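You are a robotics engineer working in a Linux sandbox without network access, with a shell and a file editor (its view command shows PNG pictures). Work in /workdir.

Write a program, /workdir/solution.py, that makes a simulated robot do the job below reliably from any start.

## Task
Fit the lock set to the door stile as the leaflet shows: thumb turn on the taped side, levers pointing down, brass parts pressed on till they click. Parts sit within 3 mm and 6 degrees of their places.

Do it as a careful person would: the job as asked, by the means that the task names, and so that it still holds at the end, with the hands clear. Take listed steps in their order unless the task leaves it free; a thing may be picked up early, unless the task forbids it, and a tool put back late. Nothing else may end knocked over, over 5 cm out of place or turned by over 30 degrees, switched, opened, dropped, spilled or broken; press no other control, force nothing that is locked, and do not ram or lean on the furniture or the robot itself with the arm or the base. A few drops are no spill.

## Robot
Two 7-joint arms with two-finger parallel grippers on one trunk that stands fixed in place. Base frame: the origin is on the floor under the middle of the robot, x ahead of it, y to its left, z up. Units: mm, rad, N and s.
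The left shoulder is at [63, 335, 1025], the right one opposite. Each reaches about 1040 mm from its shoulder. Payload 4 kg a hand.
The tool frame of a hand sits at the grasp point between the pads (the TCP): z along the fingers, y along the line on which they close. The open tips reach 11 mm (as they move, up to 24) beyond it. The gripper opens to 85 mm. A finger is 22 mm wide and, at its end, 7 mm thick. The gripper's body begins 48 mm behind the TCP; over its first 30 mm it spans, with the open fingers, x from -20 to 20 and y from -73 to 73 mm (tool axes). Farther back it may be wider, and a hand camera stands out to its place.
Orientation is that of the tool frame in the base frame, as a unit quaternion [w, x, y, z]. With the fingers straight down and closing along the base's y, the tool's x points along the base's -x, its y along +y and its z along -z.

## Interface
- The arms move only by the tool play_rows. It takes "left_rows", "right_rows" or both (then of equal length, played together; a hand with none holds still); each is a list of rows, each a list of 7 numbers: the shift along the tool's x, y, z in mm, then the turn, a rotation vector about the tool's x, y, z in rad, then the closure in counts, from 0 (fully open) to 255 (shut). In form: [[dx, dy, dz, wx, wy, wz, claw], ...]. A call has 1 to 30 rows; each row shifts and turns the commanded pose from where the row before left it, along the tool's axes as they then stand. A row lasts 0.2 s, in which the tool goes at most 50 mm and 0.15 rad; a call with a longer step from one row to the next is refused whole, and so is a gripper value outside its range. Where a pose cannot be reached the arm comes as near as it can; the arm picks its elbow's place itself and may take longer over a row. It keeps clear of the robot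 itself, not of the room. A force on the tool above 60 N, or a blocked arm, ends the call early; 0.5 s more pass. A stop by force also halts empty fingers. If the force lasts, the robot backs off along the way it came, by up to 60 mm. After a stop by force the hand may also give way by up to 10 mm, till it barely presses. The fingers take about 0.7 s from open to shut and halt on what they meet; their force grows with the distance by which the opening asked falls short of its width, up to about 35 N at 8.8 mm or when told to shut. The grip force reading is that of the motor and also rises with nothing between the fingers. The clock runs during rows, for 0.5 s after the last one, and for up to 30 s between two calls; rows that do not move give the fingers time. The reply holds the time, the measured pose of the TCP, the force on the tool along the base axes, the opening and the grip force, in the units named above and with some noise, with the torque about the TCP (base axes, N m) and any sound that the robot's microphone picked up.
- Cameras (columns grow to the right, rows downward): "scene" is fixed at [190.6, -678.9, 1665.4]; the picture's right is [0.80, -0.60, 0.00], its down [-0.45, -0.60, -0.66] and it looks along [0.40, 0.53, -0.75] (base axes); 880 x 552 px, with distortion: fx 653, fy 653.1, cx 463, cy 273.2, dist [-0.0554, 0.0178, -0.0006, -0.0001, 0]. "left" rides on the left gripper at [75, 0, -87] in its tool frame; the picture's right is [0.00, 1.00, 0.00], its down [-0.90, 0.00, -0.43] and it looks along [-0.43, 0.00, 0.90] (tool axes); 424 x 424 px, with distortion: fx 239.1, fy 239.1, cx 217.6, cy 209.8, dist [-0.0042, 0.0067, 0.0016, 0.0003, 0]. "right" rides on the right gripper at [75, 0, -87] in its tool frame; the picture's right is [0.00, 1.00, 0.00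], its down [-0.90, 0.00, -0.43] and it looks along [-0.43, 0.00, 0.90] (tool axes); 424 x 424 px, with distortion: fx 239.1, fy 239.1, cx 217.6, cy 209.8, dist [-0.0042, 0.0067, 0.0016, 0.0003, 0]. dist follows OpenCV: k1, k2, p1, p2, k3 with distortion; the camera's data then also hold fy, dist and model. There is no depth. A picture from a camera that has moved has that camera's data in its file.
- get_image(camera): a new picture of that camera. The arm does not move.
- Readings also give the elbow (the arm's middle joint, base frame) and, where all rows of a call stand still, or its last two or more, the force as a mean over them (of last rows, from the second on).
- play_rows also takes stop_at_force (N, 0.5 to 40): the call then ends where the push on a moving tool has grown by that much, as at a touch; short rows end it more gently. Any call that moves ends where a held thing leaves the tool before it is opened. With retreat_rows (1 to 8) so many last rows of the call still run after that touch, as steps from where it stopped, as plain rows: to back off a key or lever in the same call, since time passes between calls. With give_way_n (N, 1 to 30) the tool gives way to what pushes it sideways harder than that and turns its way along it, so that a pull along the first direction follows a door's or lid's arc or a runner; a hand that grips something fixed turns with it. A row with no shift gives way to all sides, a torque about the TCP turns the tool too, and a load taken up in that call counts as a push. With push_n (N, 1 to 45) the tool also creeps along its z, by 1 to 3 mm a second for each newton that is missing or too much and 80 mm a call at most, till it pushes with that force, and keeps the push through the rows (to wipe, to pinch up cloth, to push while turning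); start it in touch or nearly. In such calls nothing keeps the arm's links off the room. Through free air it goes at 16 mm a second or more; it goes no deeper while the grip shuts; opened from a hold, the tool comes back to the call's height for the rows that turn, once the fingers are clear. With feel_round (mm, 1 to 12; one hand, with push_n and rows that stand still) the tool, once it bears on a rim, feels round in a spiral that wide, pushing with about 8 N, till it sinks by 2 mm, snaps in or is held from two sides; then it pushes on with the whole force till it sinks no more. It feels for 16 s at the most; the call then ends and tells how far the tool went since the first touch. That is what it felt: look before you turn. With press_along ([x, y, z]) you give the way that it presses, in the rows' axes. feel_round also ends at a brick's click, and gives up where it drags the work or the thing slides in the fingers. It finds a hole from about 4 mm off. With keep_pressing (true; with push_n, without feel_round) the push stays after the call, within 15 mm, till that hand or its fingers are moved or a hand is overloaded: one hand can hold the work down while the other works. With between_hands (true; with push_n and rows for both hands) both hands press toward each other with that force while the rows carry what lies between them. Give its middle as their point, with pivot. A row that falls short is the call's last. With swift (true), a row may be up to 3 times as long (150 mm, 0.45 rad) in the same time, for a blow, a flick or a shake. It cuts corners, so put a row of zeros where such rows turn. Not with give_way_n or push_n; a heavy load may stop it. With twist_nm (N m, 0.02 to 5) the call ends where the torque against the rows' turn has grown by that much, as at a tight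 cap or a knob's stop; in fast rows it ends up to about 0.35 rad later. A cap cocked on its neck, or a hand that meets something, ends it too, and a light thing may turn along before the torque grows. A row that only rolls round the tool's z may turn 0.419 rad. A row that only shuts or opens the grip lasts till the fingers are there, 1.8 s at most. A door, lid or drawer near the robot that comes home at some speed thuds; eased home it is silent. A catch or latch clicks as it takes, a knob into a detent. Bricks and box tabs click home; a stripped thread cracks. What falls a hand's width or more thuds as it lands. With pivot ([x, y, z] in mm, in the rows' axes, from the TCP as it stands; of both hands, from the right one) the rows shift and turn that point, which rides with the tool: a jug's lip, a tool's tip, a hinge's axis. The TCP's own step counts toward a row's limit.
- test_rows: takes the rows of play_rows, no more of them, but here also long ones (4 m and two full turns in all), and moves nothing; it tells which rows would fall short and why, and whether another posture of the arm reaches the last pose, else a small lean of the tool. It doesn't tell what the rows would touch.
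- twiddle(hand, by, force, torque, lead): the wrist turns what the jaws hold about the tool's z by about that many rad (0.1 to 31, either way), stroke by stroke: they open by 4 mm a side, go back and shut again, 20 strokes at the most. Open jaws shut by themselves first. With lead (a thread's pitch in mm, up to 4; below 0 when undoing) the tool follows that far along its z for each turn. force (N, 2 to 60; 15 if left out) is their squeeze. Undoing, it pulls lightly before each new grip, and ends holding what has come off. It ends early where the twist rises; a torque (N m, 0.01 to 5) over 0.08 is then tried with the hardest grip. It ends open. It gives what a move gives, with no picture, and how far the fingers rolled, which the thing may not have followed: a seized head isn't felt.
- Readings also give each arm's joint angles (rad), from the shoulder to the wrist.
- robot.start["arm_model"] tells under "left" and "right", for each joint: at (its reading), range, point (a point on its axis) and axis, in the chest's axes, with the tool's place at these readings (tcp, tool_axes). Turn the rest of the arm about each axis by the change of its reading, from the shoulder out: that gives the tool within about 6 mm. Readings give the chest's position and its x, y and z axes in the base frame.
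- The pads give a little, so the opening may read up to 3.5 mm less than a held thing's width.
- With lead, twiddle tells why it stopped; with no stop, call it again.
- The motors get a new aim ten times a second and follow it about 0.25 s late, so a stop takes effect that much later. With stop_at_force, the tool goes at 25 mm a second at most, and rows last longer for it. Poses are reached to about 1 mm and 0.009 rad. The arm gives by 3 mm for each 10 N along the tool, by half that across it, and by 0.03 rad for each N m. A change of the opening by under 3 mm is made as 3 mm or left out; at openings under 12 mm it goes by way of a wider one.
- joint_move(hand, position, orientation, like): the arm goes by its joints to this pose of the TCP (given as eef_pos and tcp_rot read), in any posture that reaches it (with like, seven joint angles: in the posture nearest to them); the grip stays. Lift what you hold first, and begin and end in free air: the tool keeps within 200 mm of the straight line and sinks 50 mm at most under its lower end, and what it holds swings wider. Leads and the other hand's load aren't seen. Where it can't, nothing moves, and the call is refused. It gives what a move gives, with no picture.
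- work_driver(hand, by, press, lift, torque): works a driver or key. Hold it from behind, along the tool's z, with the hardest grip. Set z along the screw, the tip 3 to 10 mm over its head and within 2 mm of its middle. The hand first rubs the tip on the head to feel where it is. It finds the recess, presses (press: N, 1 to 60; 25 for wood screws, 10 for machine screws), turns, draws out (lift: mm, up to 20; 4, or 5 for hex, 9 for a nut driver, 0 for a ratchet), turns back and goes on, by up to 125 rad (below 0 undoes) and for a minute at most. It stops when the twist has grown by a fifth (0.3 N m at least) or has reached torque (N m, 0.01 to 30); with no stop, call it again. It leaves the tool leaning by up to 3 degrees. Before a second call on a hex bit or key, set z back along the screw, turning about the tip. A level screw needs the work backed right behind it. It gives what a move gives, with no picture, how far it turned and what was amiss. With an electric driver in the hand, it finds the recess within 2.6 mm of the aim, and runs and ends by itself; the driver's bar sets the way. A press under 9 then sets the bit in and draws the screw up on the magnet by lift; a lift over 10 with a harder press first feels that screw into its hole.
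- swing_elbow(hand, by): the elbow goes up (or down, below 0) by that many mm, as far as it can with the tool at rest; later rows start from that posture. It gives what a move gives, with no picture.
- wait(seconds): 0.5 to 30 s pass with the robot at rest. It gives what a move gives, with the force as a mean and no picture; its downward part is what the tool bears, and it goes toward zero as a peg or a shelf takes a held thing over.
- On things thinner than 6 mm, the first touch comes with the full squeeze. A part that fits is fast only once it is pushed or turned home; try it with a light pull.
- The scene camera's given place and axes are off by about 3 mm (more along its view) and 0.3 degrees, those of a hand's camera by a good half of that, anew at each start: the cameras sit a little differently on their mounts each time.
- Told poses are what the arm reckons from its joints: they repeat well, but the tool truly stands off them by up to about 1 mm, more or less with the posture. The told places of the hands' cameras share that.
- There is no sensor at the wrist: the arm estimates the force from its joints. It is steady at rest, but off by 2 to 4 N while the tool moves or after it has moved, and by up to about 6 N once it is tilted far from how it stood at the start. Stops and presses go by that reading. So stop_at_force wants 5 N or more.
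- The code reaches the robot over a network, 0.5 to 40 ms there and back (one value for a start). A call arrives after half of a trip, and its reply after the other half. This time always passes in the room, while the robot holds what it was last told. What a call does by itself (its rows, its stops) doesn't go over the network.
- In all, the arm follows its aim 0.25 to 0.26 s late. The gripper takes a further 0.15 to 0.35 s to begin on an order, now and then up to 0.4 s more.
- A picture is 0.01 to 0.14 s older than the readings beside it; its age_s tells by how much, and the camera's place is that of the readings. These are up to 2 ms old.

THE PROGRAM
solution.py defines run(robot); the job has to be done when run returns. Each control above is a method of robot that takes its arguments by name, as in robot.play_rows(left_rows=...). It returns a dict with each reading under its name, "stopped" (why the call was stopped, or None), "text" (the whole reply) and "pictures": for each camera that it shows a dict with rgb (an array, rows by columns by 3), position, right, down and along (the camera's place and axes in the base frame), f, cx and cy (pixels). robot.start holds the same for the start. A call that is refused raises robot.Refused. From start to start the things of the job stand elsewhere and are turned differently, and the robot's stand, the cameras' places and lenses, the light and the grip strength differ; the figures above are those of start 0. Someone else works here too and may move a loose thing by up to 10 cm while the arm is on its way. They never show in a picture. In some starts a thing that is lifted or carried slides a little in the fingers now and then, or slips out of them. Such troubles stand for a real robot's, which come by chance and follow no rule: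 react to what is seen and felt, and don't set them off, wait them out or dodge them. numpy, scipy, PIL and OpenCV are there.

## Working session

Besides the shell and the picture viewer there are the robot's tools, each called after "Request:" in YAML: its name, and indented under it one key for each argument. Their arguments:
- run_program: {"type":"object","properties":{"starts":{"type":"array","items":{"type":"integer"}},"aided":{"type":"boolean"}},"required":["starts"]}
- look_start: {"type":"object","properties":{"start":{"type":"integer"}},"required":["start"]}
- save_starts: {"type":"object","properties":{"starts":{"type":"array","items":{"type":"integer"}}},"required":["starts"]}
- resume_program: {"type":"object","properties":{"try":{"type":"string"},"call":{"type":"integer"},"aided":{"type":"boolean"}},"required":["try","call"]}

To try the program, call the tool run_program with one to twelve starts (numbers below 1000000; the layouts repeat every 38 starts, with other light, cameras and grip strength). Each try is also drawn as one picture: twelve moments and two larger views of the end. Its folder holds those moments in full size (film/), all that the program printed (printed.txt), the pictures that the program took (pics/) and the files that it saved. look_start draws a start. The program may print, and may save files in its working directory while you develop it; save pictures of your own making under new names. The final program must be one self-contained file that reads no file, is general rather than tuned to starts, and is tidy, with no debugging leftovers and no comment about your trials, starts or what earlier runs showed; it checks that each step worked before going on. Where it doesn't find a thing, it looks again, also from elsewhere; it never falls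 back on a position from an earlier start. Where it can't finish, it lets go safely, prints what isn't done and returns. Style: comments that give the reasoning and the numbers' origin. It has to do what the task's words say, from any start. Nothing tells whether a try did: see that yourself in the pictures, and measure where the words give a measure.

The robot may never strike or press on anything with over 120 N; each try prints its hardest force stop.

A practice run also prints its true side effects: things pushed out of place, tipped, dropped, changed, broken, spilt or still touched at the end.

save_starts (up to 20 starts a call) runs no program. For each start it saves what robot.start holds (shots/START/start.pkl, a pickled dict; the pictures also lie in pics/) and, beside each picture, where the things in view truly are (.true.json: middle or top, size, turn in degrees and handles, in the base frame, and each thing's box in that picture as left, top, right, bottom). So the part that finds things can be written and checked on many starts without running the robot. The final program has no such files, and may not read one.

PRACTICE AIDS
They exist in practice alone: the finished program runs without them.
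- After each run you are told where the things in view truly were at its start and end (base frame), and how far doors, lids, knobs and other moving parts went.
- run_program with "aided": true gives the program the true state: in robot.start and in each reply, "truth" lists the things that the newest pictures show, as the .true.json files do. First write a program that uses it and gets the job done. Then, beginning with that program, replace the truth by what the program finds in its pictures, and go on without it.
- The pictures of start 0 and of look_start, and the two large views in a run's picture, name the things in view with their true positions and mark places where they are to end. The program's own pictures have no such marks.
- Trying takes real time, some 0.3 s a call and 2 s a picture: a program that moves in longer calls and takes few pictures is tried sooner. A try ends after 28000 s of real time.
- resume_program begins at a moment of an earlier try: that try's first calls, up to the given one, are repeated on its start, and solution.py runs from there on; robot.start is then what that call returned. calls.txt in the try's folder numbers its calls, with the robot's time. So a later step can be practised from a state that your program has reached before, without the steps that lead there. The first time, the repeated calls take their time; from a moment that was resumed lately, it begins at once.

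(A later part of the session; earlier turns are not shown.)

```bash
cd /workdir; cat src/e_arm.py
```

```text
# ---------------------------------------------------------------------------
# Moving.  The robot doesn't keep clear of the room, so postures are chosen here.
# ---------------------------------------------------------------------------

# Link lengths and joint ranges (less a margin) from the robot's arm model.
UPPER_ARM, FOREARM, HAND_LENGTH = 420.8, 314.4, 309.5
JOINT_RANGE = np.array([2.95, 2.1, 2.95, 2.45, 2.95, 1.97, 2.95])
OPEN = 85.0
OPEN_BALLS = hand_balls(OPEN)
TOUCH = 6.0  # N; the force reading wanders by up to 4 N while the tool moves
SLIP = "left the tool"  # how the robot words a stop for a part that has slipped out


class Trouble(Exception):
    """Something didn't go as planned; the message says what."""


class Lost(Exception):
    """A part isn't seen at its place."""


def cheapest(options):
    """The least of tuples that begin with a cost, or None if none is finite."""
    return min((option for option in options if np.isfinite(option[0])), key=lambda option: option[0], default=None)


def eyes_round(point, distance, rises):
    """Places at a distance from a point: at each rise (degrees) a ring of them, about 25 degrees apart."""
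    return [(rise, point + distance * apply(roll @ turn(Y, -rise * DEG), X))
            for rise in rises for roll in rolls(max(1, 4 * round(4 * np.cos(rise * DEG) + 0.4)))]


def placed(T, balls):
    return np.column_stack([apply(T, balls[:, :3]), balls[:, 3]])


def between(balls, others):
    """The least gap from each set of balls (..., n, 4) to other balls (m, 4)."""
    gaps = (cdist(balls[..., :3].reshape(-1, 3), others[:, :3]) - others[:, 3]).min(1)
    return (gaps.reshape(balls.shape[:-1]) - balls[..., 3]).min(-1)


class Room:
    """What stands about, as each thing's boxes and rods."""

    def __init__(self):
        self.things = {}
        self.top = np.zeros(2), np.zeros(2)  # the middle and the half sizes of the bench's top

    def put(self, key, model, T):
        solids = [solid for solid in model if not isinstance(solid, Mark)]
        frames = [inv(T @ solid.frame @ pose((solid.low + solid.high) / 2))[:3] for solid in solids]
        self.things[key] = (np.array(frames), np.array([(solid.high - solid.low) / 2 for solid in solids]),
                            np.array([isinstance(solid, Rod) for solid in solids]))

    def remove(self, key):
        self.things.pop(key, None)

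    def gap(self, balls, skip=()):
        """The least gap from each set of balls (..., n, 4) to any thing but those in `skip`."""
        frames, halves, rods = map(np.concatenate, zip(*(self.things[key] for key in self.things if key not in skip)))
        local = balls[..., :3] @ frames[:, :, :3].reshape(-1, 3).T + frames[:, :, 3].ravel()
        local = np.abs(local.reshape(*balls.shape[:-1], -1, 3))
        local[..., rods, 0], local[..., rods, 1] = np.hypot(local[..., rods, 0], local[..., rods, 1]), 0
        out = local - halves
        gaps = np.linalg.norm(np.maximum(out, 0), axis=-1) + np.minimum(out.max(-1), 0)
        return (gaps.min(-1) - balls[..., 3]).min(-1)

    def overhang(self, points):
        """How far points lie beyond the bench's edge (below 0: within it)."""
        return (np.abs(points[..., :2] - self.top[0]) - self.top[1]).max(-1)

    def tightness(self, route, widths, part):
        """What it costs to have the hand at these poses and openings; inf where it would touch anything.

        Only the fingers may be at the part, and they may come close to other things too.
        """
        least = 10.0
        for T, width in itertools.product(route, widths):
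            least = min(least, self.gap(placed(T, palm_balls(width))))
            if least < 0 or self.gap(placed(T, finger_balls(width)), skip=[part]) < 0:
                return np.inf
        return 0.3 * (10 - least)


def roll_pitch_roll(R):
    """Both ways to write rotations as turns about z, y and z."""
    angles = np.column_stack([np.arctan2(R[:, 1, 2], R[:, 0, 2]), np.arccos(np.clip(R[:, 2, 2], -1, 1)),
                              np.arctan2(R[:, 2, 1], -R[:, 2, 0])])
    return angles, (angles * (1, -1, 1) + (0, np.pi, 0)) % (2 * np.pi) - np.pi


class Arm:
    def __init__(self, rig, name):
        self.rig, self.name = rig, name
        self.side = 1 if name == "left" else -1
        self.model, self.chest = rig.reading["arm_model"][name], np.array(rig.reading["chest position"])
        self.shoulder = self.chest + (60, self.side * 330, 0)
        # The two arms are mirror images: their roll joints count the opposite way.
        self.signs = np.array([-1, 1, 1, 1, 1, 1, 1]) if name == "left" else np.array([1, 1, -1, 1, -1, 1, -1])
        self.aimed = self.at  # rows add to the commanded pose, which isn't reported
        self.haven = self.at  # the pose in free air from which the hand last went in among things
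        self.trail = [self.joints]  # the postures that it has swung through
        self.refused = []  # and those to which the robot wouldn't go
        self.idle_force = np.zeros(3)
        self.claw = 0
        self.load = np.zeros((0, 4))  # balls round what the hand holds, in the tool frame
        self.told_mount = self.mount = None
        # High on the arm's own side, where it is out of the way.
        self.parking = pose((380, self.side * 390, 1150)) @ turn(Z, 0.5 * self.side) @ aim((0, 0, 0), -Z, -X)

    @property
    def other(self):
        return self.rig.arm(-self.side)

    @property
    def at(self):
        w, x, y, z = self.rig.reading[self.name + "_tcp_rot"]
        return pose(self.rig.reading[self.name + "_eef_pos"], Rotation.from_quat([x, y, z, w]).as_matrix())

    @property
    def joints(self):
        return np.array(self.rig.reading[self.name + "_joint angles"])

    @property
    def width(self):
        return float(np.clip(self.rig.reading[self.name + "_gripper_width"], 0, OPEN))

    @property
    def force(self):
        return np.array(self.rig.reading[self.name + "_ft_force"])

    def holds(self, width):
        """The pads give a little, so the opening may read up to 3.5 mm less than a held thing's width."""
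        return max(width - 3.8, width / 2) < self.width < width + 1.6

    # -- kinematics --

    def chain(self, joints):
        """For rows of joint angles: a point on each joint's axis, the axes, and the tool's pose."""
        turned = np.atleast_2d(joints) - self.model["at"]
        ways = unit(self.model["axis"])
        turns = Rotation.from_rotvec((turned[..., None] * ways).reshape(-1, 3)).as_matrix().reshape(-1, 7, 3, 3)
        R, t = np.tile(np.eye(3), (len(turned), 1, 1)), np.tile(self.chest, (len(turned), 1))
        points, axes = [], []
        for joint, point in enumerate(np.array(self.model["point"])):
            points.append(R @ point + t)
            axes.append(R @ ways[joint])
            R = R @ turns[:, joint]
            t = points[-1] - R @ point
        tool = np.tile(np.eye(4), (len(turned), 1, 1))
        tool[:, :3, :3], tool[:, :3, 3] = R @ np.transpose(self.model["tool_axes"]), R @ self.model["tcp"] + t
        return np.stack(points, 1), np.stack(axes, 1), tool

    def follow(self, joints, T):
        """From each row of joint angles, the nearest that reaches T, and whether it does."""
        for _ in range(6):
            points, axes, tool = self.chain(joints)
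            # Turns are weighed by 200 mm, so that they count about as much as shifts.
            twist = Rotation.from_matrix(T[:3, :3] @ tool[:, :3, :3].transpose(0, 2, 1)).as_rotvec()
            miss = np.hstack([T[:3, 3] - tool[:, :3, 3], 200 * twist])
            reached = np.linalg.norm(miss, axis=1) < 1
            if reached.all():
                break
            J = np.dstack([np.cross(axes, tool[:, None, :3, 3] - points), 200 * axes])
            pull = np.linalg.solve(J.transpose(0, 2, 1) @ J + 25 * np.eye(6), miss[..., None])
            joints = joints + np.clip((J @ pull)[..., 0], -0.4, 0.4)
        # A straight elbow or wrist is singular, and the robot won't swing through it.
        return joints, reached & np.all(np.abs(joints) < JOINT_RANGE, axis=1) & (joints[:, 3] > 0.3) & (joints[:, 5] > 0.2)

    def postures(self, T):
        """Joint angles that reach T, for elbow places from inboard over upright to level outboard.

        They are solved for an ideal shoulder, elbow and wrist, then refined on the arm's model.
        """
        span = apply(T, (0, 0, -HAND_LENGTH)) - self.shoulder
        length = np.linalg.norm(span)
        if not 260 < length < UPPER_ARM + FOREARM - 4:
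            return np.zeros((0, 7))
        way, along = span / length, (UPPER_ARM ** 2 - FOREARM ** 2 + length ** 2) / (2 * length)
        up = unit(Z - way * way[2])
        swing = np.arange(-40, 91, 20)[:, None] * DEG
        elbow = along * way + np.sqrt(UPPER_ARM ** 2 - along ** 2) * (
            np.cos(swing) * up + np.sin(swing) * self.side * np.cross(up, way))
        upper, fore = unit(elbow), unit(span - elbow)
        hinge, bend = unit(np.cross(upper, fore)), np.arccos((upper * fore).sum(1))
        forward, backward = roll_pitch_roll(np.stack([np.cross(hinge, upper), hinge, upper], -1))
        shoulder = np.where(np.abs(forward[:, :1]) < 2.2, forward, backward)  # so that it faces the bench
        wrist = roll_pitch_roll(np.stack([np.cross(hinge, fore), hinge, fore], 1) @ (T[:3, :3] * (-1, -1, 1)))[0]
        found, good = self.follow(np.column_stack([shoulder, bend, wrist]) * self.signs, T)
        return found[good]

    def body(self, joints, carried):
        """Balls round the arm, and the `carried` ones (tool frame), for each row of joint angles."""
        points, _, tool = self.chain(joints)
        shoulder, elbow, wrist = points[:, 1:2], points[:, 3:4], points[:, 5:6]
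        share = np.array([0.4, 0.6, 0.8, 1.0])[:, None]
        centres = [shoulder + share * (elbow - shoulder), elbow + share * (wrist - elbow),
                   tool[:, None, :3, 3] + carried[:, :3] @ tool[:, :3, :3].transpose(0, 2, 1)]
        radii = np.r_[55, 55, 62, 72, 50, 50, 52, 62, carried[:, 3]]
        return np.dstack([np.concatenate(centres, 1), np.tile(radii, (len(tool), 1))])

    # -- orders --

    def play(self, rows, **options):
        """Play rows of six numbers; returns whether a touch that was asked for ended them."""
        for first in range(0, len(rows), 30):
            part = [[float(v) for v in row] + [self.claw] for row in rows[first:first + 30]]
            stopped = self.rig.order(self, "play_rows", **{self.name + "_rows": part}, **options)
            if stopped and not options and SLIP not in stopped:
                raise Trouble(f"the {self.name} arm was {stopped}")
            if stopped or "push_n" in options:
                self.aimed = self.at
                return True
            for row in part:
                self.aimed = self.aimed @ shift(*row[:3]) @ turn(row[3:6])
        return False

    def glide(self, T, step=25.0, **options):
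        """Go straight to T, by at most `step` mm and a like angle per row."""
        length, angle = gap(self.aimed, T)
        n = int(np.ceil(max(length / step, angle / (0.004 * step), 1)))
        poses = [blend(self.aimed, T, i / n) for i in range(n + 1)]
        moves = [inv(a) @ b for a, b in zip(poses, poses[1:])]
        return self.play([np.r_[move[:3, 3], rotvec(move)] for move in moves], **options)

    def creep(self, T, force=TOUCH):
        """Go slowly to T; returns whether the hand touched something on the way."""
        return self.glide(T, step=4.0, stop_at_force=force)

    def rest(self, rows=2):
        """Stand still; the force reading is then a mean."""
        self.play(np.zeros((rows, 6)))

    def settle(self, T, tolerance=0.3):
        """Get the TCP to T; joint friction leaves it up to 1 mm off, differently at each nudge."""
        self.glide(T, step=15)
        for _ in range(8):
            error = inv(self.at) @ T
            if np.linalg.norm(error[:3, 3]) < tolerance and np.linalg.norm(rotvec(error)) < 0.004:
                return
            self.play([np.r_[0.8 * np.clip(error[:3, 3], -5, 5), 0.8 * np.clip(rotvec(error), -0.05, 0.05)], np.zeros(6)])
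            self.aimed = T
        if gap(self.at, T)[0] > 2:
            raise Trouble(f"the {self.name} arm falls short of {np.round(T[:3, 3])}")

    def tare(self):
        """Note what the force reading shows in free air: up to 6 N, by the posture."""
        self.rest(3)
        self.idle_force = self.force

    def push(self, way, force):
        """Push along `way` (base axes) up to a force, and ease off; the arm gives about 1 mm for 2 N."""
        more = float(np.clip(force - (self.idle_force - self.force) @ way, TOUCH, force))
        self.glide(pose((more / 2 + 5) * way) @ self.aimed, step=2, stop_at_force=more)

    def rub(self, way, force, circling=0.0, **options):
        """Keep a light push along `way`, at rest or going twice round; the robot goes by its raw reading."""
        along, share = way @ self.at[:3, :3], np.linspace(0, 1, 29 if circling else 5)[:, None]
        across = aim((0, 0, 0), along, Y)[:3, :2].T
        path = circling * np.sqrt(np.abs(np.sin(np.pi * share))) * np.sin(4 * np.pi * share + (0, np.pi / 2)) @ across
        self.play(np.pad(np.diff(path, axis=0), ((0, 0), (0, 3))), press_along=along.tolist(),
                  push_n=float(np.clip(force - self.idle_force @ way, 5, 45)), **options)

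    def open_to(self, width):
        """0 shuts the fingers with their full force."""
        claw = int(np.clip(round(255 * (1 - width / OPEN)), 0, 255))
        if claw != self.claw:
            self.claw = claw
            self.rest(1)

    def withdraw(self):
        """Go back into free air by the way the hand came; tips that leave a pressed part may pass for a slip."""
        for _ in range(3):
            if gap(self.aimed, self.haven)[0] > 3:
                self.glide(self.haven, step=12)

    def swing(self, T, joints, splits=3):
        """Go straight in joint space, in halves where the swing is wide; False if the robot refuses."""
        path = self.chain(np.linspace(self.joints, joints, 9))[2]
        stray = path[:, :3, 3] - np.linspace(path[0, :3, 3], path[-1, :3, 3], 9)
        sink = min(path[0, 2, 3], path[-1, 2, 3]) - path[:, 2, 3].min()
        if not splits or (np.linalg.norm(stray, axis=1).max() < 150 and sink < 30):
            x, y, z, w = Rotation.from_matrix(T[:3, :3]).as_quat().tolist()
            try:
                stopped = self.rig.order(self, "joint_move", hand=self.name, position=T[:3, 3].tolist(),
                                         orientation=[w, x, y, z], like=joints.tolist())
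            except self.rig.robot.Refused:
                self.refused.append(joints)
                if splits < 2:
                    return False
            else:
                if stopped:
                    raise Trouble(f"the {self.name} arm was {stopped}")
                self.aimed = self.haven = T
                self.trail.append(self.joints)
                return True
        return self.swing(path[4], (self.joints + joints) / 2, splits - 1) and self.swing(T, joints, splits - 1)

    # -- planning --

    def carried(self):
        return np.vstack([hand_balls(self.width), self.load])

    def surround(self, parked=False):
        """Balls round the other arm, as it is or as it will be parked, and round the robot's two columns.

        One more fills the space behind and between the shoulders, where the robot won't take an elbow.
        """
        columns = np.array([[*(arm.shoulder - z * Z), 60] for arm in self.rig.arms for z in (0, 100, 200)])
        behind = [*(self.chest + (-140, 0, 300)), 85]
        return np.vstack([columns, behind, self.other.parked if parked else self.other.body(self.other.joints, self.other.carried())[0]])

    def parked(self):
        postures = self.postures(self.parking)
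        return self.body(postures[np.abs(postures[:, 2]).argmin()], OPEN_BALLS)[0]

    def room(self, joints, carried, surround):
        """The least gap to the room and to the robot itself, per row of joint angles."""
        balls = self.body(joints, carried)
        return np.minimum(self.rig.room.gap(balls), between(balls[:, 1:], surround) - 10)

    def awkwardness(self, joints, route, surround):
        """What it costs to go along the poses in straight moves from each posture (inf: it can't).

        A joint near its end, a nearly straight wrist or elbow, things near the arm and past refusals all count.
        """
        cost = 0.5 * sum((np.linalg.norm(joints - refused, axis=1) < 0.6 for refused in self.refused), np.zeros(len(joints)))
        for T in route if len(joints) else ():
            joints, good = self.follow(joints, T)
            room = self.room(joints, WRIST_BALLS, surround)
            strain = np.column_stack([np.abs(joints) - (JOINT_RANGE - 0.35), 0.45 - joints[:, 5], 0.55 - joints[:, 3]])
            here = 20 * (np.maximum(strain, 0) ** 2).sum(1) + np.maximum(70 - room, 0) / 25
            cost = np.maximum(cost, np.where(good & (room > 15), here, np.inf))
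        return cost

    def strain(self, route):
        """The cost of a route from the present posture."""
        return self.awkwardness(self.joints[None], route, self.surround())[0]

    def across(self, T):
        """What it costs to reach over to the other arm's side."""
        return max(-self.side * T[1, 3] - 100, 0) / 300

    def effort(self, route):
        """The cost of a route in the best posture, with the other arm parked."""
        surround = self.surround(parked=True)
        cost = self.awkwardness(self.postures(route[0]), route, surround).min(initial=np.inf) + self.across(route[0])
        cost += max(80 - between(placed(route[0], OPEN_BALLS), surround), 0) / 10
        return cost + 3 * max(cost - 2.5, 0) ** 2  # near the limit a small correction may be out of reach

    def is_clear(self, path, surround):
        """Whether rows of joint angles keep 30 mm off everything, or what their ends do if that is less."""
        carried = self.carried()
        tcp, ends = self.chain(path)[2][:, :3, 3], self.room(path[[0, -1]], carried, surround)
        need = np.min([ends[i] - 3 + 0.1 * np.linalg.norm(tcp - tcp[i], axis=1) for i in (0, -1)], axis=0)
        need = np.minimum(need, 30)
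        if tcp[:, 0].min() < 150:  # nothing is known of what stands beside and behind the robot
            return False
        return all(np.all(self.room(path[::every], carried, surround) >= need[::every]) for every in (6, 1))

    def stops(self, ends, surround):
        """Postures in free air to go by: those it came by, above or behind the `ends`, and strewn between."""
        chance = self.rig.chance

        def raised(joints, angle):  # a raised shoulder lifts the hand
            return joints - np.sign(joints[:, 1:2]) * angle * np.eye(7)[1]

        stops = self.trail[-6:] + [raised(ends, angle) for angle in (0.15, 0.3, 0.5)]
        for end, far in itertools.product(ends[:2, None], (60, 110, 160, 220)):
            T = self.chain(end)[2][0]
            for moved in (shift(z=far) @ T, T @ shift(z=-far), shift(*chance.normal(size=2) * 70, far) @ T):
                joints, good = self.follow(end, moved)
                stops.append(joints[good])
        strewn = ends[0] + chance.uniform(0, 1, (200, 1)) * (chance.choice(ends[1:], 200) - ends[0])
        strewn += chance.normal(size=(200, 7)) * chance.uniform(0.1, 0.7, (200, 1))
        stops = np.vstack([*stops, raised(strewn, chance.uniform(0, 0.4, (200, 1)))])
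        stops = stops[np.all(np.abs(stops) < JOINT_RANGE, axis=1) & (stops[:, 3] > 0.3) & (stops[:, 5] > 0.2)]
        return stops[self.room(stops, self.carried(), surround) > 35][:100]

    def hazard(self, path):
        """What it adds to the length of a path that a slipping part would fall far, or off the bench."""
        tcp = self.chain(path)[2][:, :3, 3]
        share = np.maximum(tcp[:, 2] - 950, 0) / 150 + 4.0 * (self.rig.room.overhang(tcp) > -40)
        return np.linalg.norm(path[-1] - path[0]) * share.mean() if len(self.load) else 0.0

    def courses(self, goals, costs, surround):
        """Clear courses to the goal postures, the shortest first; legs are checked only as they come up."""
        nodes = np.vstack([self.joints, goals])
        nodes = np.vstack([nodes, self.stops(nodes, surround)])
        lengths, checked = cdist(nodes, nodes) + 0.3, set()
        for tries in range(1000):
            far, before = dijkstra(lengths, indices=0, return_predecessors=True)
            course = [1 + np.argmin(far[1:1 + len(goals)] + 3 * costs)]
            if np.isinf(far[course[0]]):
                return
            while course[0]:
                course.insert(0, before[course[0]])
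            legs = list(zip(course, course[1:]))
            if checked.issuperset(legs):
                yield nodes[course[1:]]
                lengths[legs[-1]] = np.inf
            for a, b in set(legs) - checked:
                path = np.linspace(nodes[a], nodes[b], 3 + int(np.abs(nodes[b] - nodes[a]).max() / 0.05))
                checked |= {(a, b), (b, a)}
                lengths[a, b] += self.hazard(path) * (tries < 500) if self.is_clear(path, surround) else np.inf
                lengths[b, a] = lengths[a, b]

    def travel(self, T, then=(), ask=True):
        """Go to T through free air, in a posture that suits the straight moves to the poses `then`.

        If the way is barred, an idle other arm is asked to leave.
        """
        self.withdraw()
        route, surround = [T, *then], self.surround()
        goals = self.postures(T)
        costs = self.awkwardness(goals, route, surround)
        if not np.isfinite(costs).any():
            raise Trouble(f"the {self.name} arm can't reach {np.round(T[:3, 3])}")
        length, angle = gap(self.at, T)
        if length < 120 and angle < 0.4:
            path = [self.joints]
            for share in np.linspace(0.2, 1, 5):
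                path.append(self.follow(path[-1][None], blend(self.at, T, share))[0][0])
            if self.awkwardness(path[-1][None], route, surround)[0] < costs.min() + 0.4 and self.is_clear(np.array(path), surround):
                self.haven = T
                self.glide(T)
                return
        best = np.argsort(costs + 0.15 * np.abs(goals - self.joints).sum(1))[:min(4, np.isfinite(costs).sum())]
        for attempt in range(4):
            # After a refusal another course is tried, from wherever the arm has got to.
            for *stops, goal in itertools.islice(self.courses(goals[best], costs[best], surround), attempt, attempt + 1):
                if all(self.swing(self.chain(stop)[2][0], stop) for stop in stops) and self.swing(T, goal):
                    return
        if not ask or self.other.claw == 255 or self.other.is_parked:
            raise Trouble(f"the {self.name} arm finds no clear way to {np.round(T[:3, 3])}")
        self.other.travel(self.other.parking, ask=False)
        self.travel(T, then)

    def make_way(self, route):
        """Send the other arm away if it hinders this one on a route."""
        surround = self.surround()
        if (min(between(placed(T, self.carried()), surround) for T in route) < 30
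                or self.awkwardness(self.postures(route[0]), route, surround).min(initial=np.inf) > 1.5):
            self.other.park()

    @property
    def is_parked(self):
        return gap(self.aimed, self.parking)[0] < 3

    def park(self):
        if not self.is_parked:
            self.travel(self.parking)

    # -- the hand's camera --

    def calibrate(self, picture):
        """Find where the camera really sits from a picture of the open fingers."""
        self.told_mount = inv(self.at) @ View(picture).frame
        views = [View(picture, MOUNT)]
        T = scan(OPEN_HAND, np.eye(4), views, spread(4, 4, 7, step=0.5))
        self.mount = inv(fit(OPEN_HAND, T, views, (1.5, 1.5, 2, 0.15, 0.15, 0.15), reach=2.5)[0]) @ MOUNT

    def view(self, picture):
        tool = View(picture).frame @ inv(self.told_mount)
        return View(picture, tool @ self.mount, [(hand_shape(self.width), tool)])

    def look(self):
        """Pictures are a little older than their poses, so the hand comes to rest first."""
        self.rest()
        return self.view(self.rig.picture(self.name))

    def face(self, point, eyes, avoid=np.zeros((0, 4))):
        """Aim the camera at a point from the best of some eyes (cost, place) that the arm comfortably gets to."""
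        self.withdraw()
        self.open_to(OPEN)
        surround, options = np.vstack([self.surround(), avoid]), []
        for cost, eye in sorted(eyes, key=lambda item: item[0]):
            if cheapest(options) and cheapest(options)[0] < cost + 0.7:
                break
            for roll in rolls(8):
                # Tipped by 9 degrees, since the fingers fill the bottom of the picture.
                T = aim(eye, point - eye, Y) @ roll @ turn(X, -9 * DEG) @ inv(self.mount)
                room = min(self.rig.room.gap(placed(T, OPEN_BALLS)), between(placed(T, OPEN_BALLS), surround))
                if room > 35:
                    goals = self.postures(T)
                    costs = self.awkwardness(goals, [T], surround) + 0.1 * np.abs(goals - self.joints).sum(1)
                    options.append((cost + costs.min(initial=np.inf) + self.across(T) + max(70 - room, 0) / 40, T))
        if not cheapest(options):
            raise Trouble(f"the {self.name} arm can't look at {np.round(point)}")
        self.travel(cheapest(options)[1])


class Rig:
    """The robot with its newest readings."""

    def __init__(self, robot):
        self.robot, self.reading = robot, robot.start
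        self.arms = Arm(self, "left"), Arm(self, "right")
        self.room = Room()
        self.heard, self.sounds = [], []
        self.chance = np.random.default_rng(0)

    def arm(self, side):
        return self.arms[0 if side > 0 else 1]

    def order(self, arm, control, **arguments):
        """Returns why the move was stopped, or None."""
        self.reading = getattr(self.robot, control)(**arguments)
        heard = re.findall(r"[a-z]+", str(self.reading.get("heard") or ""))
        self.heard += heard
        self.sounds += heard
        stopped = self.reading["stopped"]
        if stopped:
            arm.aimed = arm.at
            if gap(arm.other.aimed, arm.other.at)[0] > 1.5:  # an idle hand that is pressed on gives way too
                arm.other.aimed = arm.other.at
            if control == "joint_move":
                arm.haven = arm.at
            if SLIP in stopped and len(arm.load):
                raise Trouble("it slipped out of the fingers")
        return stopped

    def picture(self, camera):
        return self.robot.get_image(camera=camera)["pictures"][camera]
```

```bash
cd /workdir; cat src/i_plan.py; cat src/g_parts.py
```

```text
# ---------------------------------------------------------------------------
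# Choosing arms and grips.  Costs are about 0 for an easy pose and 1 for a strained one.
# ---------------------------------------------------------------------------

HOVER, NEAR = 120.0, 45.0  # how far back along the fingers the hand stops to look at a part
STAND_OFF = 55.0  # how far before its entry a part is first held, with the boss still in view
LEEWAY = 12.0  # how much wider than a part the fingers open
UPRIGHT = -np.cos(50 * DEG)  # a hand goes down to the bench at 50 degrees off upright at most
HAND_OVER, RELAY = 5.0, 15.0  # what it costs to pass a part on in the air, or by way of the bench


def approach(T, *distances):
    return [T @ shift(z=-distance) for distance in distances]


def camera_below(T):
    """A camera above the hand sees the stile's top and stays clear of the bench."""
    return 0.3 * (1 - T[2, 0])


def works_on(arm, frame):
    """Each arm keeps to its own face of the stile; the top is open to both."""
    return arm.side * frame[1, 2] > -0.5


class Planner:
    """The ways to bring one part to one place."""

    def __init__(self, bench, part, place):
        self.bench, self.room, self.arms = bench, bench.room, bench.rig.arms
        self.part, self.kind, self.place = part, part.kind, place
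        self.finals, self.meetings = {}, {}
        for arm, grip in itertools.product(self.arms, self.kind.grips):
            way = grip.final and self.way_in(arm, grip)
            if way:
                self.finals[arm, grip] = way[0] + grip.cost
        if not self.finals:
            raise Trouble("no hand can get at its place")

    def cost(self, arm, route, grip):
        tightness = self.room.tightness(route[::-1], (grip.width + LEEWAY, grip.width), self.part)
        return tightness + arm.effort(route) if np.isfinite(tightness) else np.inf

    def way_down(self, arm, T, grip):
        """The cost of going down to a pose on the bench."""
        return self.cost(arm, approach(T, HOVER, 80, NEAR, 20, 0), grip) if T[2, 2] < UPRIGHT else np.inf

    def way_in(self, arm, grip):
        """Cost and pose (stile's frame) of the best among the part's like poses at its place."""
        options = []
        for goal in (self.place @ like for like in self.kind.turns):
            heights = self.kind.entry + STAND_OFF, self.kind.entry, self.kind.short
            route = [self.bench.stile @ goal @ shift(z=z) @ grip.T for z in heights]
            route[0] = shift(y=arm.side * self.kind.peek) @ route[0]
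            if works_on(arm, goal):
                options.append((self.cost(arm, route, grip) + camera_below(route[0]), goal))
        return cheapest(options)

    def meeting(self, giver, hold):
        """Cost, the giver's pose, the part's like turn and the taker's grip for a hand-over."""
        if (giver, hold) not in self.meetings:
            # Over the bench and beside the stile, so that a part that slips falls on nothing.
            x, y = self.bench.stile[:2, 3]
            middle = (max(x - 120, 430), y - np.copysign(max(abs(y), 110), y), 1060)
            options = []
            for (taker, grip), like in itertools.product(sorted(self.finals, key=self.finals.get), self.kind.turns):
                if taker is giver or len(options) >= 60:
                    continue
                T = inv(hold.T) @ like @ grip.T
                if min(between(placed(pose_, hand_balls(grip.width + LEEWAY)), hand_balls(width))
                       for pose_ in approach(T, 0, 25, 50) for width in (hold.width, hold.width + LEEWAY)) < 2:
                    continue
                # Each hand comes from its own side, and together they point down or ahead.
                common = Z + T[:3, 2] + 1e-3 * X
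                both = aim((0, 0, 0), common, Z - T[:3, 2])
                for pitch, yaw in itertools.product((0, 30, 60, -30), (0, 25, -25)):
                    tool = (pose(middle) @ turn(Z, yaw * DEG) @ turn(Y, -pitch * DEG)
                            @ aim((0, 0, 0), -Z, -giver.side * Y) @ inv(both))
                    cost = giver.effort(approach(tool, 0, 70))
                    if np.isfinite(cost):
                        cost += taker.effort(approach(tool @ T, 80, 0)) + 0.003 * (abs(pitch) + abs(yaw))
                    if np.isfinite(cost):
                        options.append((cost + self.finals[taker, grip], tool, like, grip))
            self.meetings[giver, hold] = cheapest(options)
        return self.meetings[giver, hold]

    def pick(self, at):
        """Cost, arm, grip and tool pose with which to take the part up where it lies `at`."""
        def least(arm, grip):
            onward = self.finals.get((arm, grip), HAND_OVER + min(self.finals.values()))
            return grip.cost + self.part.failures.count((arm, grip)) + onward

        options = [(np.inf,)]
        for arm, grip in sorted(itertools.product(self.arms, self.kind.grips), key=lambda pair: least(*pair)):
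            if least(arm, grip) > min(option[0] for option in options) - 0.1:
                break
            way = cheapest((self.way_down(arm, T, grip), T) for T in (at @ like @ grip.reach for like in self.kind.turns))
            if way:
                cost = way[0] + least(arm, grip)
                if (arm, grip) not in self.finals:
                    cost += self.meeting(arm, grip)[0] if self.meeting(arm, grip) else RELAY - HAND_OVER
                options.append((cost, arm, grip, way[1]))
        return cheapest(options)

    def way_out(self, arm):
        """Poses by which a part that has just been gripped is lifted, and then one in free air.

        It goes straight up by 45 mm, as the lock stands 32 mm deep in its holder, but first aside
        where a fitted part overhangs it.
        """
        def route(aside):
            return [shift(z=3) @ arm.aimed, shift(*aside, 3) @ arm.aimed, shift(*aside, 45) @ arm.aimed, shift(*aside) @ arm.haven]

        def crowding(aside):
            """How much nearer to things it comes than it is now."""
            poses = [blend(a, b, share) for a, b in itertools.pairwise([arm.aimed] + route(aside)) for share in np.linspace(0, 1, 10)]
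            gaps = self.room.gap(np.array([placed(T, arm.carried()) for T in poses]), skip=["bench"])
            return np.maximum(min(gaps[0] - 2, 2) - gaps, 0).sum()

        def cost(aside):
            return crowding(aside) + (arm.strain(route(aside)) + np.linalg.norm(aside) / 30 if aside.any() else 0)

        asides = [far * roll[:2, 0] for far in (30, 60, 90) for roll in rolls(12)] if crowding(np.zeros(2)) else []
        return route(min([np.zeros(2)] + asides, key=cost))

    def resting_places(self, arm, grip):
        """Lies, spots and tool poses in which the arm could put the part down, the easiest first."""
        for lie in self.kind.lies + self.kind.falls:
            hold = min((lie.T @ like @ grip.T for like in self.kind.turns), key=lambda T: T[2, 2])
            # Fingers that reach past the part meet the bench first, and it falls the last few mm.
            hold[2, 3] += max(4.5 - placed(hold, finger_balls(grip.width))[:, 2].min(), 0)
            for spots in self.bench.free_spots(self.part, lie) if hold[2, 2] < UPRIGHT and not lie.stand else ():
                costs = [self.way_down(arm, spot @ hold, grip) for spot in spots]
                yield from [(lie, spots[i], spots[i] @ hold) for i in np.argsort(costs)[:3] if costs[i] < 2]

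    def relay(self, arm, grip):
        """A resting place, if possible one from which the part can be brought straight to its place."""
        places = list(itertools.islice(self.resting_places(arm, grip), 15))
        if not places:
            raise Trouble("there is no room to put it down")
        return next((place for place in places if (self.pick(place[1] @ place[0].T) or [np.inf])[0] < RELAY), places[0])


def touch_pose(bench, part, frame):
    """The arm and the tool's pose (stile's frame) for the finger tips on the button of a part at `frame`."""
    point, width = part.kind.button
    options = []
    for grip, roll in itertools.product(pinches((0, 0, 0), -Z, Y, width, (0, 15, -15, 30, -30)), rolls(4)[:2]):
        T = frame @ pose(point) @ roll @ grip.T
        route = [bench.stile @ frame @ shift(z=z) @ inv(frame) @ T for z in (80, 0)]
        # Tips that lie flat on the part are the surest, so leaning counts threefold.
        cost = (bench.room.tightness(route[1:], [width], part) + bench.room.tightness(route[:1], [OPEN], part)
                + 3 * grip.cost + camera_below(route[0]))
        options += [(cost + arm.effort(route) + 0.2 * gap(arm.at, route[0])[1] + 0.5 * (gap(arm.at, route[0])[0] > 200), arm, T)
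                    for arm in bench.rig.arms if works_on(arm, frame) and np.isfinite(cost)]
    if not cheapest(options):
        raise Trouble(f"no hand can press on the {part.kind.name}")
    return cheapest(options)[1:]
# ---------------------------------------------------------------------------
# The parts: how they lie, how they are held and how they go in.
# Each goes in along the -z of its own frame.
# ---------------------------------------------------------------------------

def fingertips(at, down, axes, width):
    """The pose with these axes at which the fingers, going `down`, reach as far as `at`.

    A leaning finger leads with a corner, so `at` moves toward that: 8 of 11 mm at 30 degrees.
    """
    slope = axes[:, 0] @ down
    aside = 8 * np.clip(slope / 0.5, -1, 1)
    tip = at - down * (11 - abs(aside)) * abs(slope) - aside * axes[:, 0]
    return pose(tip, axes) @ shift(z=-tip_reach(width))


class Grip:
    """The tool's pose T in a part's frame; a `final` grip can put the part in its place.

    `reach` is its pose at the part on the bench; it differs if the part swings square in the fingers.
    """

    def __init__(self, T, width, cost, final, reach=None):
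        self.T, self.width, self.cost, self.final = T, width, cost, final
        self.reach = T if reach is None else reach


def pinches(at, down, across, width, leans=(0, 12, -12, 23, -23, 34, -34, 45, -45), cost=0.0, final=False):
    """Grips that close along `across` and lean about it, with the camera on either side.

    Upright is best; else the camera sees more from the upper side of the leaning hand.
    """
    grips = []
    for lean, flip in itertools.product(leans, (1, -1)):
        axes = (aim((0, 0, 0), down, flip * np.cross(across, down)) @ turn(Y, flip * lean * DEG))[:3, :3]
        extra = 0.012 * abs(lean) + 0.5 * (abs(lean) > 40) + 0.2 * (flip * lean < 0)
        grips.append(Grip(fingertips(np.array(at, float), down, axes, width), width, cost + extra, final))
    return grips


class Kind:
    """
    lies, falls: how it is laid out, and how else it may come to lie once it has fallen
    turns: the turns that leave it the same
    entry: how far from its place it is held before it goes in, about 5 mm short of any touch
    short: how far from its place the fingers have to let go
    button: where its outer side is pressed, and at what opening
    clicks: whether it snaps on
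    peek: how far aside it is first held, where it would hide the stile from the hand's camera
    least: the lowest score at which a sighting counts
    """

    def __init__(self, name, model, lies, falls=(), grips=(), turns=(np.eye(4),), entry=0.0, short=0.0,
                 button=None, clicks=True, peek=0.0, least=0.45):
        self.name, self.model, self.lies, self.falls, self.grips, self.turns = name, model, lies, list(falls), grips, turns
        self.entry, self.short, self.button, self.clicks, self.peek, self.least = entry, short, button, clicks, peek, least
        self.balls = np.column_stack([spaced(edge_points(model), 40), np.full(40, 3.0)])
        self.mouth = entry - 5 + self.balls[:, 2].min()  # how far from its place its front first touches


class Part:
    def __init__(self, kind):
        self.kind = kind
        self.at = self.lie = None  # its pose and how it lies, while it is on the bench
        self.arm = self.grip = self.held = None  # `held` is its pose in the tool frame
        self.place = None  # its pose in the stile's frame, once it is in
        self.last = None  # where it was last known to be
        self.disturbed = self.clicked = self.done = False
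        self.pressed = False  # whether it has been pushed all the way, with nothing heard to come loose since
        self.misses = 0  # tries to pass it on or put it in since it was gripped, or to push it home since
        self.failures = []  # the arms and grips with which taking it up went wrong
        self.doubted = False  # whether the fingers last shut on nothing, so that it may lie lower than it seemed

    @property
    def spot(self):
        return self.at @ inv(self.lie.T)

    @property
    def lies(self):
        """How it may lie.  From above a rose looks alike either way up, so that is left for the hand to find out."""
        if self.kind.name == "rose":
            return [self.lie or self.kind.lies[0]]
        return self.kind.lies + self.kind.falls * self.disturbed

    def off(self, place):
        """Where the hand has it, in the frame of its place."""
        return (inv(place) @ self.arm.at @ self.held)[:3, 3]

    def brought(self, place, height):
        """The hand's aim that brings it to a height over its place, by what the arm is measured to lack."""
        return pose((height - self.off(place)[2]) * place[:3, 2]) @ self.arm.aimed


RAIL_TOP = 20.0
UPSIDE_DOWN = turn(X, np.pi)


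def spindle_kind(name, model, half, thickness, short):
    """Held at its outer end by a hand that leans outward; between the rails the fingers go deep."""
    lying = [aim((0, 0, z + thickness / 2), X, Z) for z in (RAIL_TOP, 0)]
    return Kind(name, model, [Lie(model, lying[0], 2, stand=RAIL_TOP, wood=0.9)], [Lie(model, lying[1], 2, askew=5.0)],
                pinches((-8, 0, half - 2), -X, -Y, thickness, (30, 45), final=True)
                + pinches((1 - thickness / 2, 0, half - 7), -X, -Y, thickness, (20, 30), 0.6, final=True),
                [roll @ flip for roll in rolls(4) for flip in (np.eye(4), UPSIDE_DOWN)],
                entry=HALF_THICK + BOSS_HEIGHT + half + 5, short=short, button=((0, 0, half), 0), clicks=False, least=0.55)


def tipped(model, radius, rim_height, top_radius, top_height, roll=0.0):
    """A disc with a knob that lies on its side, on the disc's front edge and the knob's end."""
    slant = np.arctan2(radius - top_radius, top_height - rim_height)
    T = turn(Y, np.pi / 2 + slant) @ shift(-radius, 0, -rim_height) @ turn(Z, roll)
    return Lie(model, T, askew=3.0)


def rim_pinches(radius, across):
    """Grips on the rim of a disc that lies face down or on its side."""
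    return (pinches((0, 0, 8), Z, across, 2 * radius, (0, 15, -15))
            + [grip for side in (1, -1) for grip in pinches(6 * side * np.cross(across, Z) + 4 * Z, side * np.cross(across, Z), across, 2 * radius)])


def lever_pinches(down):
    """Grips on a lever that lies flat: on its handle, also a little askew as that is round, or on its neck."""
    grips = pinches(NECK * Z - 60 * X + 7.5 * down, down, Z, 18.8) + pinches(20 * Z + 7.5 * down, down, X, 18.8, cost=1.0)
    for askew in (turn(X, a * DEG) for a in (14, -14)):
        grips += pinches(NECK * Z - 70 * X + 3 * apply(askew, down), apply(askew, down), askew[:3, 2], 18.8, cost=1.5)
    return grips


def blade_pinches():
    """Grips on the thumb turn's blade.  In a tight corner the hand comes 20 degrees askew; the
    blade then rises by 4 mm as it tips square."""
    grips = pinches((0, 0, 21), -Z, Y, 7.6, final=True)
    return grips + [Grip(grip.T, grip.width, grip.cost + 2.5, True, shift(z=32) @ turn(X, a * DEG) @ shift(z=-28) @ grip.T)
                    for grip in grips for a in (20, -20)]


def flat_lock_pinches(down):
    """Grips on a lock that lies on its side: on the ends of its bolt or latch, or on a tip of its forend."""
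    return (pinches((38.8, 0, 12.5) + 9 * down, down, X, 32, [0], 2.0)
            + pinches((-38.5, 0, 12.5) + 9 * down, down, X, 22, [0], 2.0)
            + [grip for x in (79, -79) for grip in pinches((x, 0, -1.5) + 9 * down, down, Z, 3, (0, 12, -12), 2.5)])


def make_kinds():
    lever_flat = [shift(z=9.4) @ aim((0, 0, 0), side * Y, X) @ shift(45, 0, -29) for side in (1, -1)]
    lever_propped = shift(45, 0, 3.7) @ turn(Y, -23 * DEG)  # on the socket's rim and the handle's end
    # On its side the lock rests on the forend and the case's bottom edge, 3.6 degrees off level.
    lock_flat = [shift(0, -side * 30, 12) @ turn(X, side * 86.4 * DEG) for side in (1, -1)]
    kinds = [
        Kind("lock", LOCK, [Lie(LOCK, shift(z=89), 2, (0, 180), stand=40, wood=0.45)],
             [Lie(LOCK, shift(z=81), 2, (0, 180))] + [Lie(LOCK + HUBS, T, askew=6.0) for T in lock_flat],
             pinches((37, 0, 1.5), -Z, Y, 9.6, (15, -15, 25, -25, 35, -35, 45, -45), final=True)
             + flat_lock_pinches(Y) + flat_lock_pinches(-Y),
             entry=90, button=((0, 0, 0), 0), clicks=False, peek=60, least=0.25),
        spindle_kind("long spindle", LONG_SPINDLE, 54, 8, short=5),
        spindle_kind("short spindle", SHORT_SPINDLE, 38, 6, short=14),
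        Kind("faceplate", FACEPLATE, [Lie(FACEPLATE, shift(z=RAIL_TOP + 3), 2, (0, 180), stand=RAIL_TOP, wood=0.55)],
             [Lie(FACEPLATE, shift(z=3), 2, (0, 180))],
             pinches((42, 0, -6), -Z, Y, 24, (0, 15, -15, 25, -25), final=True)
             + pinches((0, 0, -6), -Z, Y, 24, (0, 15, -15, 25, -25), 0.4, final=True)
             + pinches((0, 0, -2.5), -Z, Y, 24, (0, 10, -10), 1.0, final=True),
             entry=25, short=8, button=((-5, 0, 0), 0), least=0.5),
        Kind("indicator", INDICATOR, [Lie(INDICATOR, np.eye(4), 0)],
             [Lie(INDICATOR, shift(z=21) @ UPSIDE_DOWN, 0), tipped(INDICATOR, 20.1, 9.2, 11.8, 20.6)],
             pinches((0, 0, 10.4), -Z, Y, 24.2, final=True) + rim_pinches(20.1, Y), rolls(24),
             entry=20, button=((0, 0, 21), 0), least=0.35),
        Kind("thumb turn", THUMB_TURN, [Lie(THUMB_TURN, np.eye(4), 0, range(0, 180, 30))],
             [tipped(THUMB_TURN, 20.1, 9.2, 3.8, 36.3, np.pi / 2), tipped(THUMB_TURN, 20.1, 9.2, 14.7, 36.3)],
             blade_pinches() + rim_pinches(20.1, X) + rim_pinches(20.1, Y)
             + [grip for roll in rolls(12)[:6] for grip in pinches((0, 0, 1.8), -Z, roll[:3, 0], 40.2)], rolls(2),
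             entry=20, button=((0, 0, 36.3), 0), least=0.35),
        Kind("rose", ROSE, [Lie(ROSE, np.eye(4), 0)], [Lie(ROSE, shift(z=10) @ UPSIDE_DOWN, 0)],
             pinches((0, 0, 1.8), -Z, Y, 50.2, final=True) + pinches((0, 0, 8.2), Z, Y, 50.2), rolls(24),
             entry=37, button=((0, 0, 10), 20)),
        # A lever is taken up by its handle and passed to the other hand, which holds it along the neck.
        Kind("lever", LEVER, [Lie(LEVER, T) for T in lever_flat], [Lie(LEVER, lever_propped, askew=6.0)],
             pinches((-3, 0, 21), -Z, Y, 18.8, (0, 15, -15), final=True)
             + [grip for side in (1, -1) for grip in lever_pinches(side * Y)],
             entry=28, button=((-2, 0, 57), 0), least=0.3),
        Kind("rest", REST, [Lie(REST, np.eye(4), 2)], least=0.25)]
    return {kind.name: kind for kind in kinds}
```

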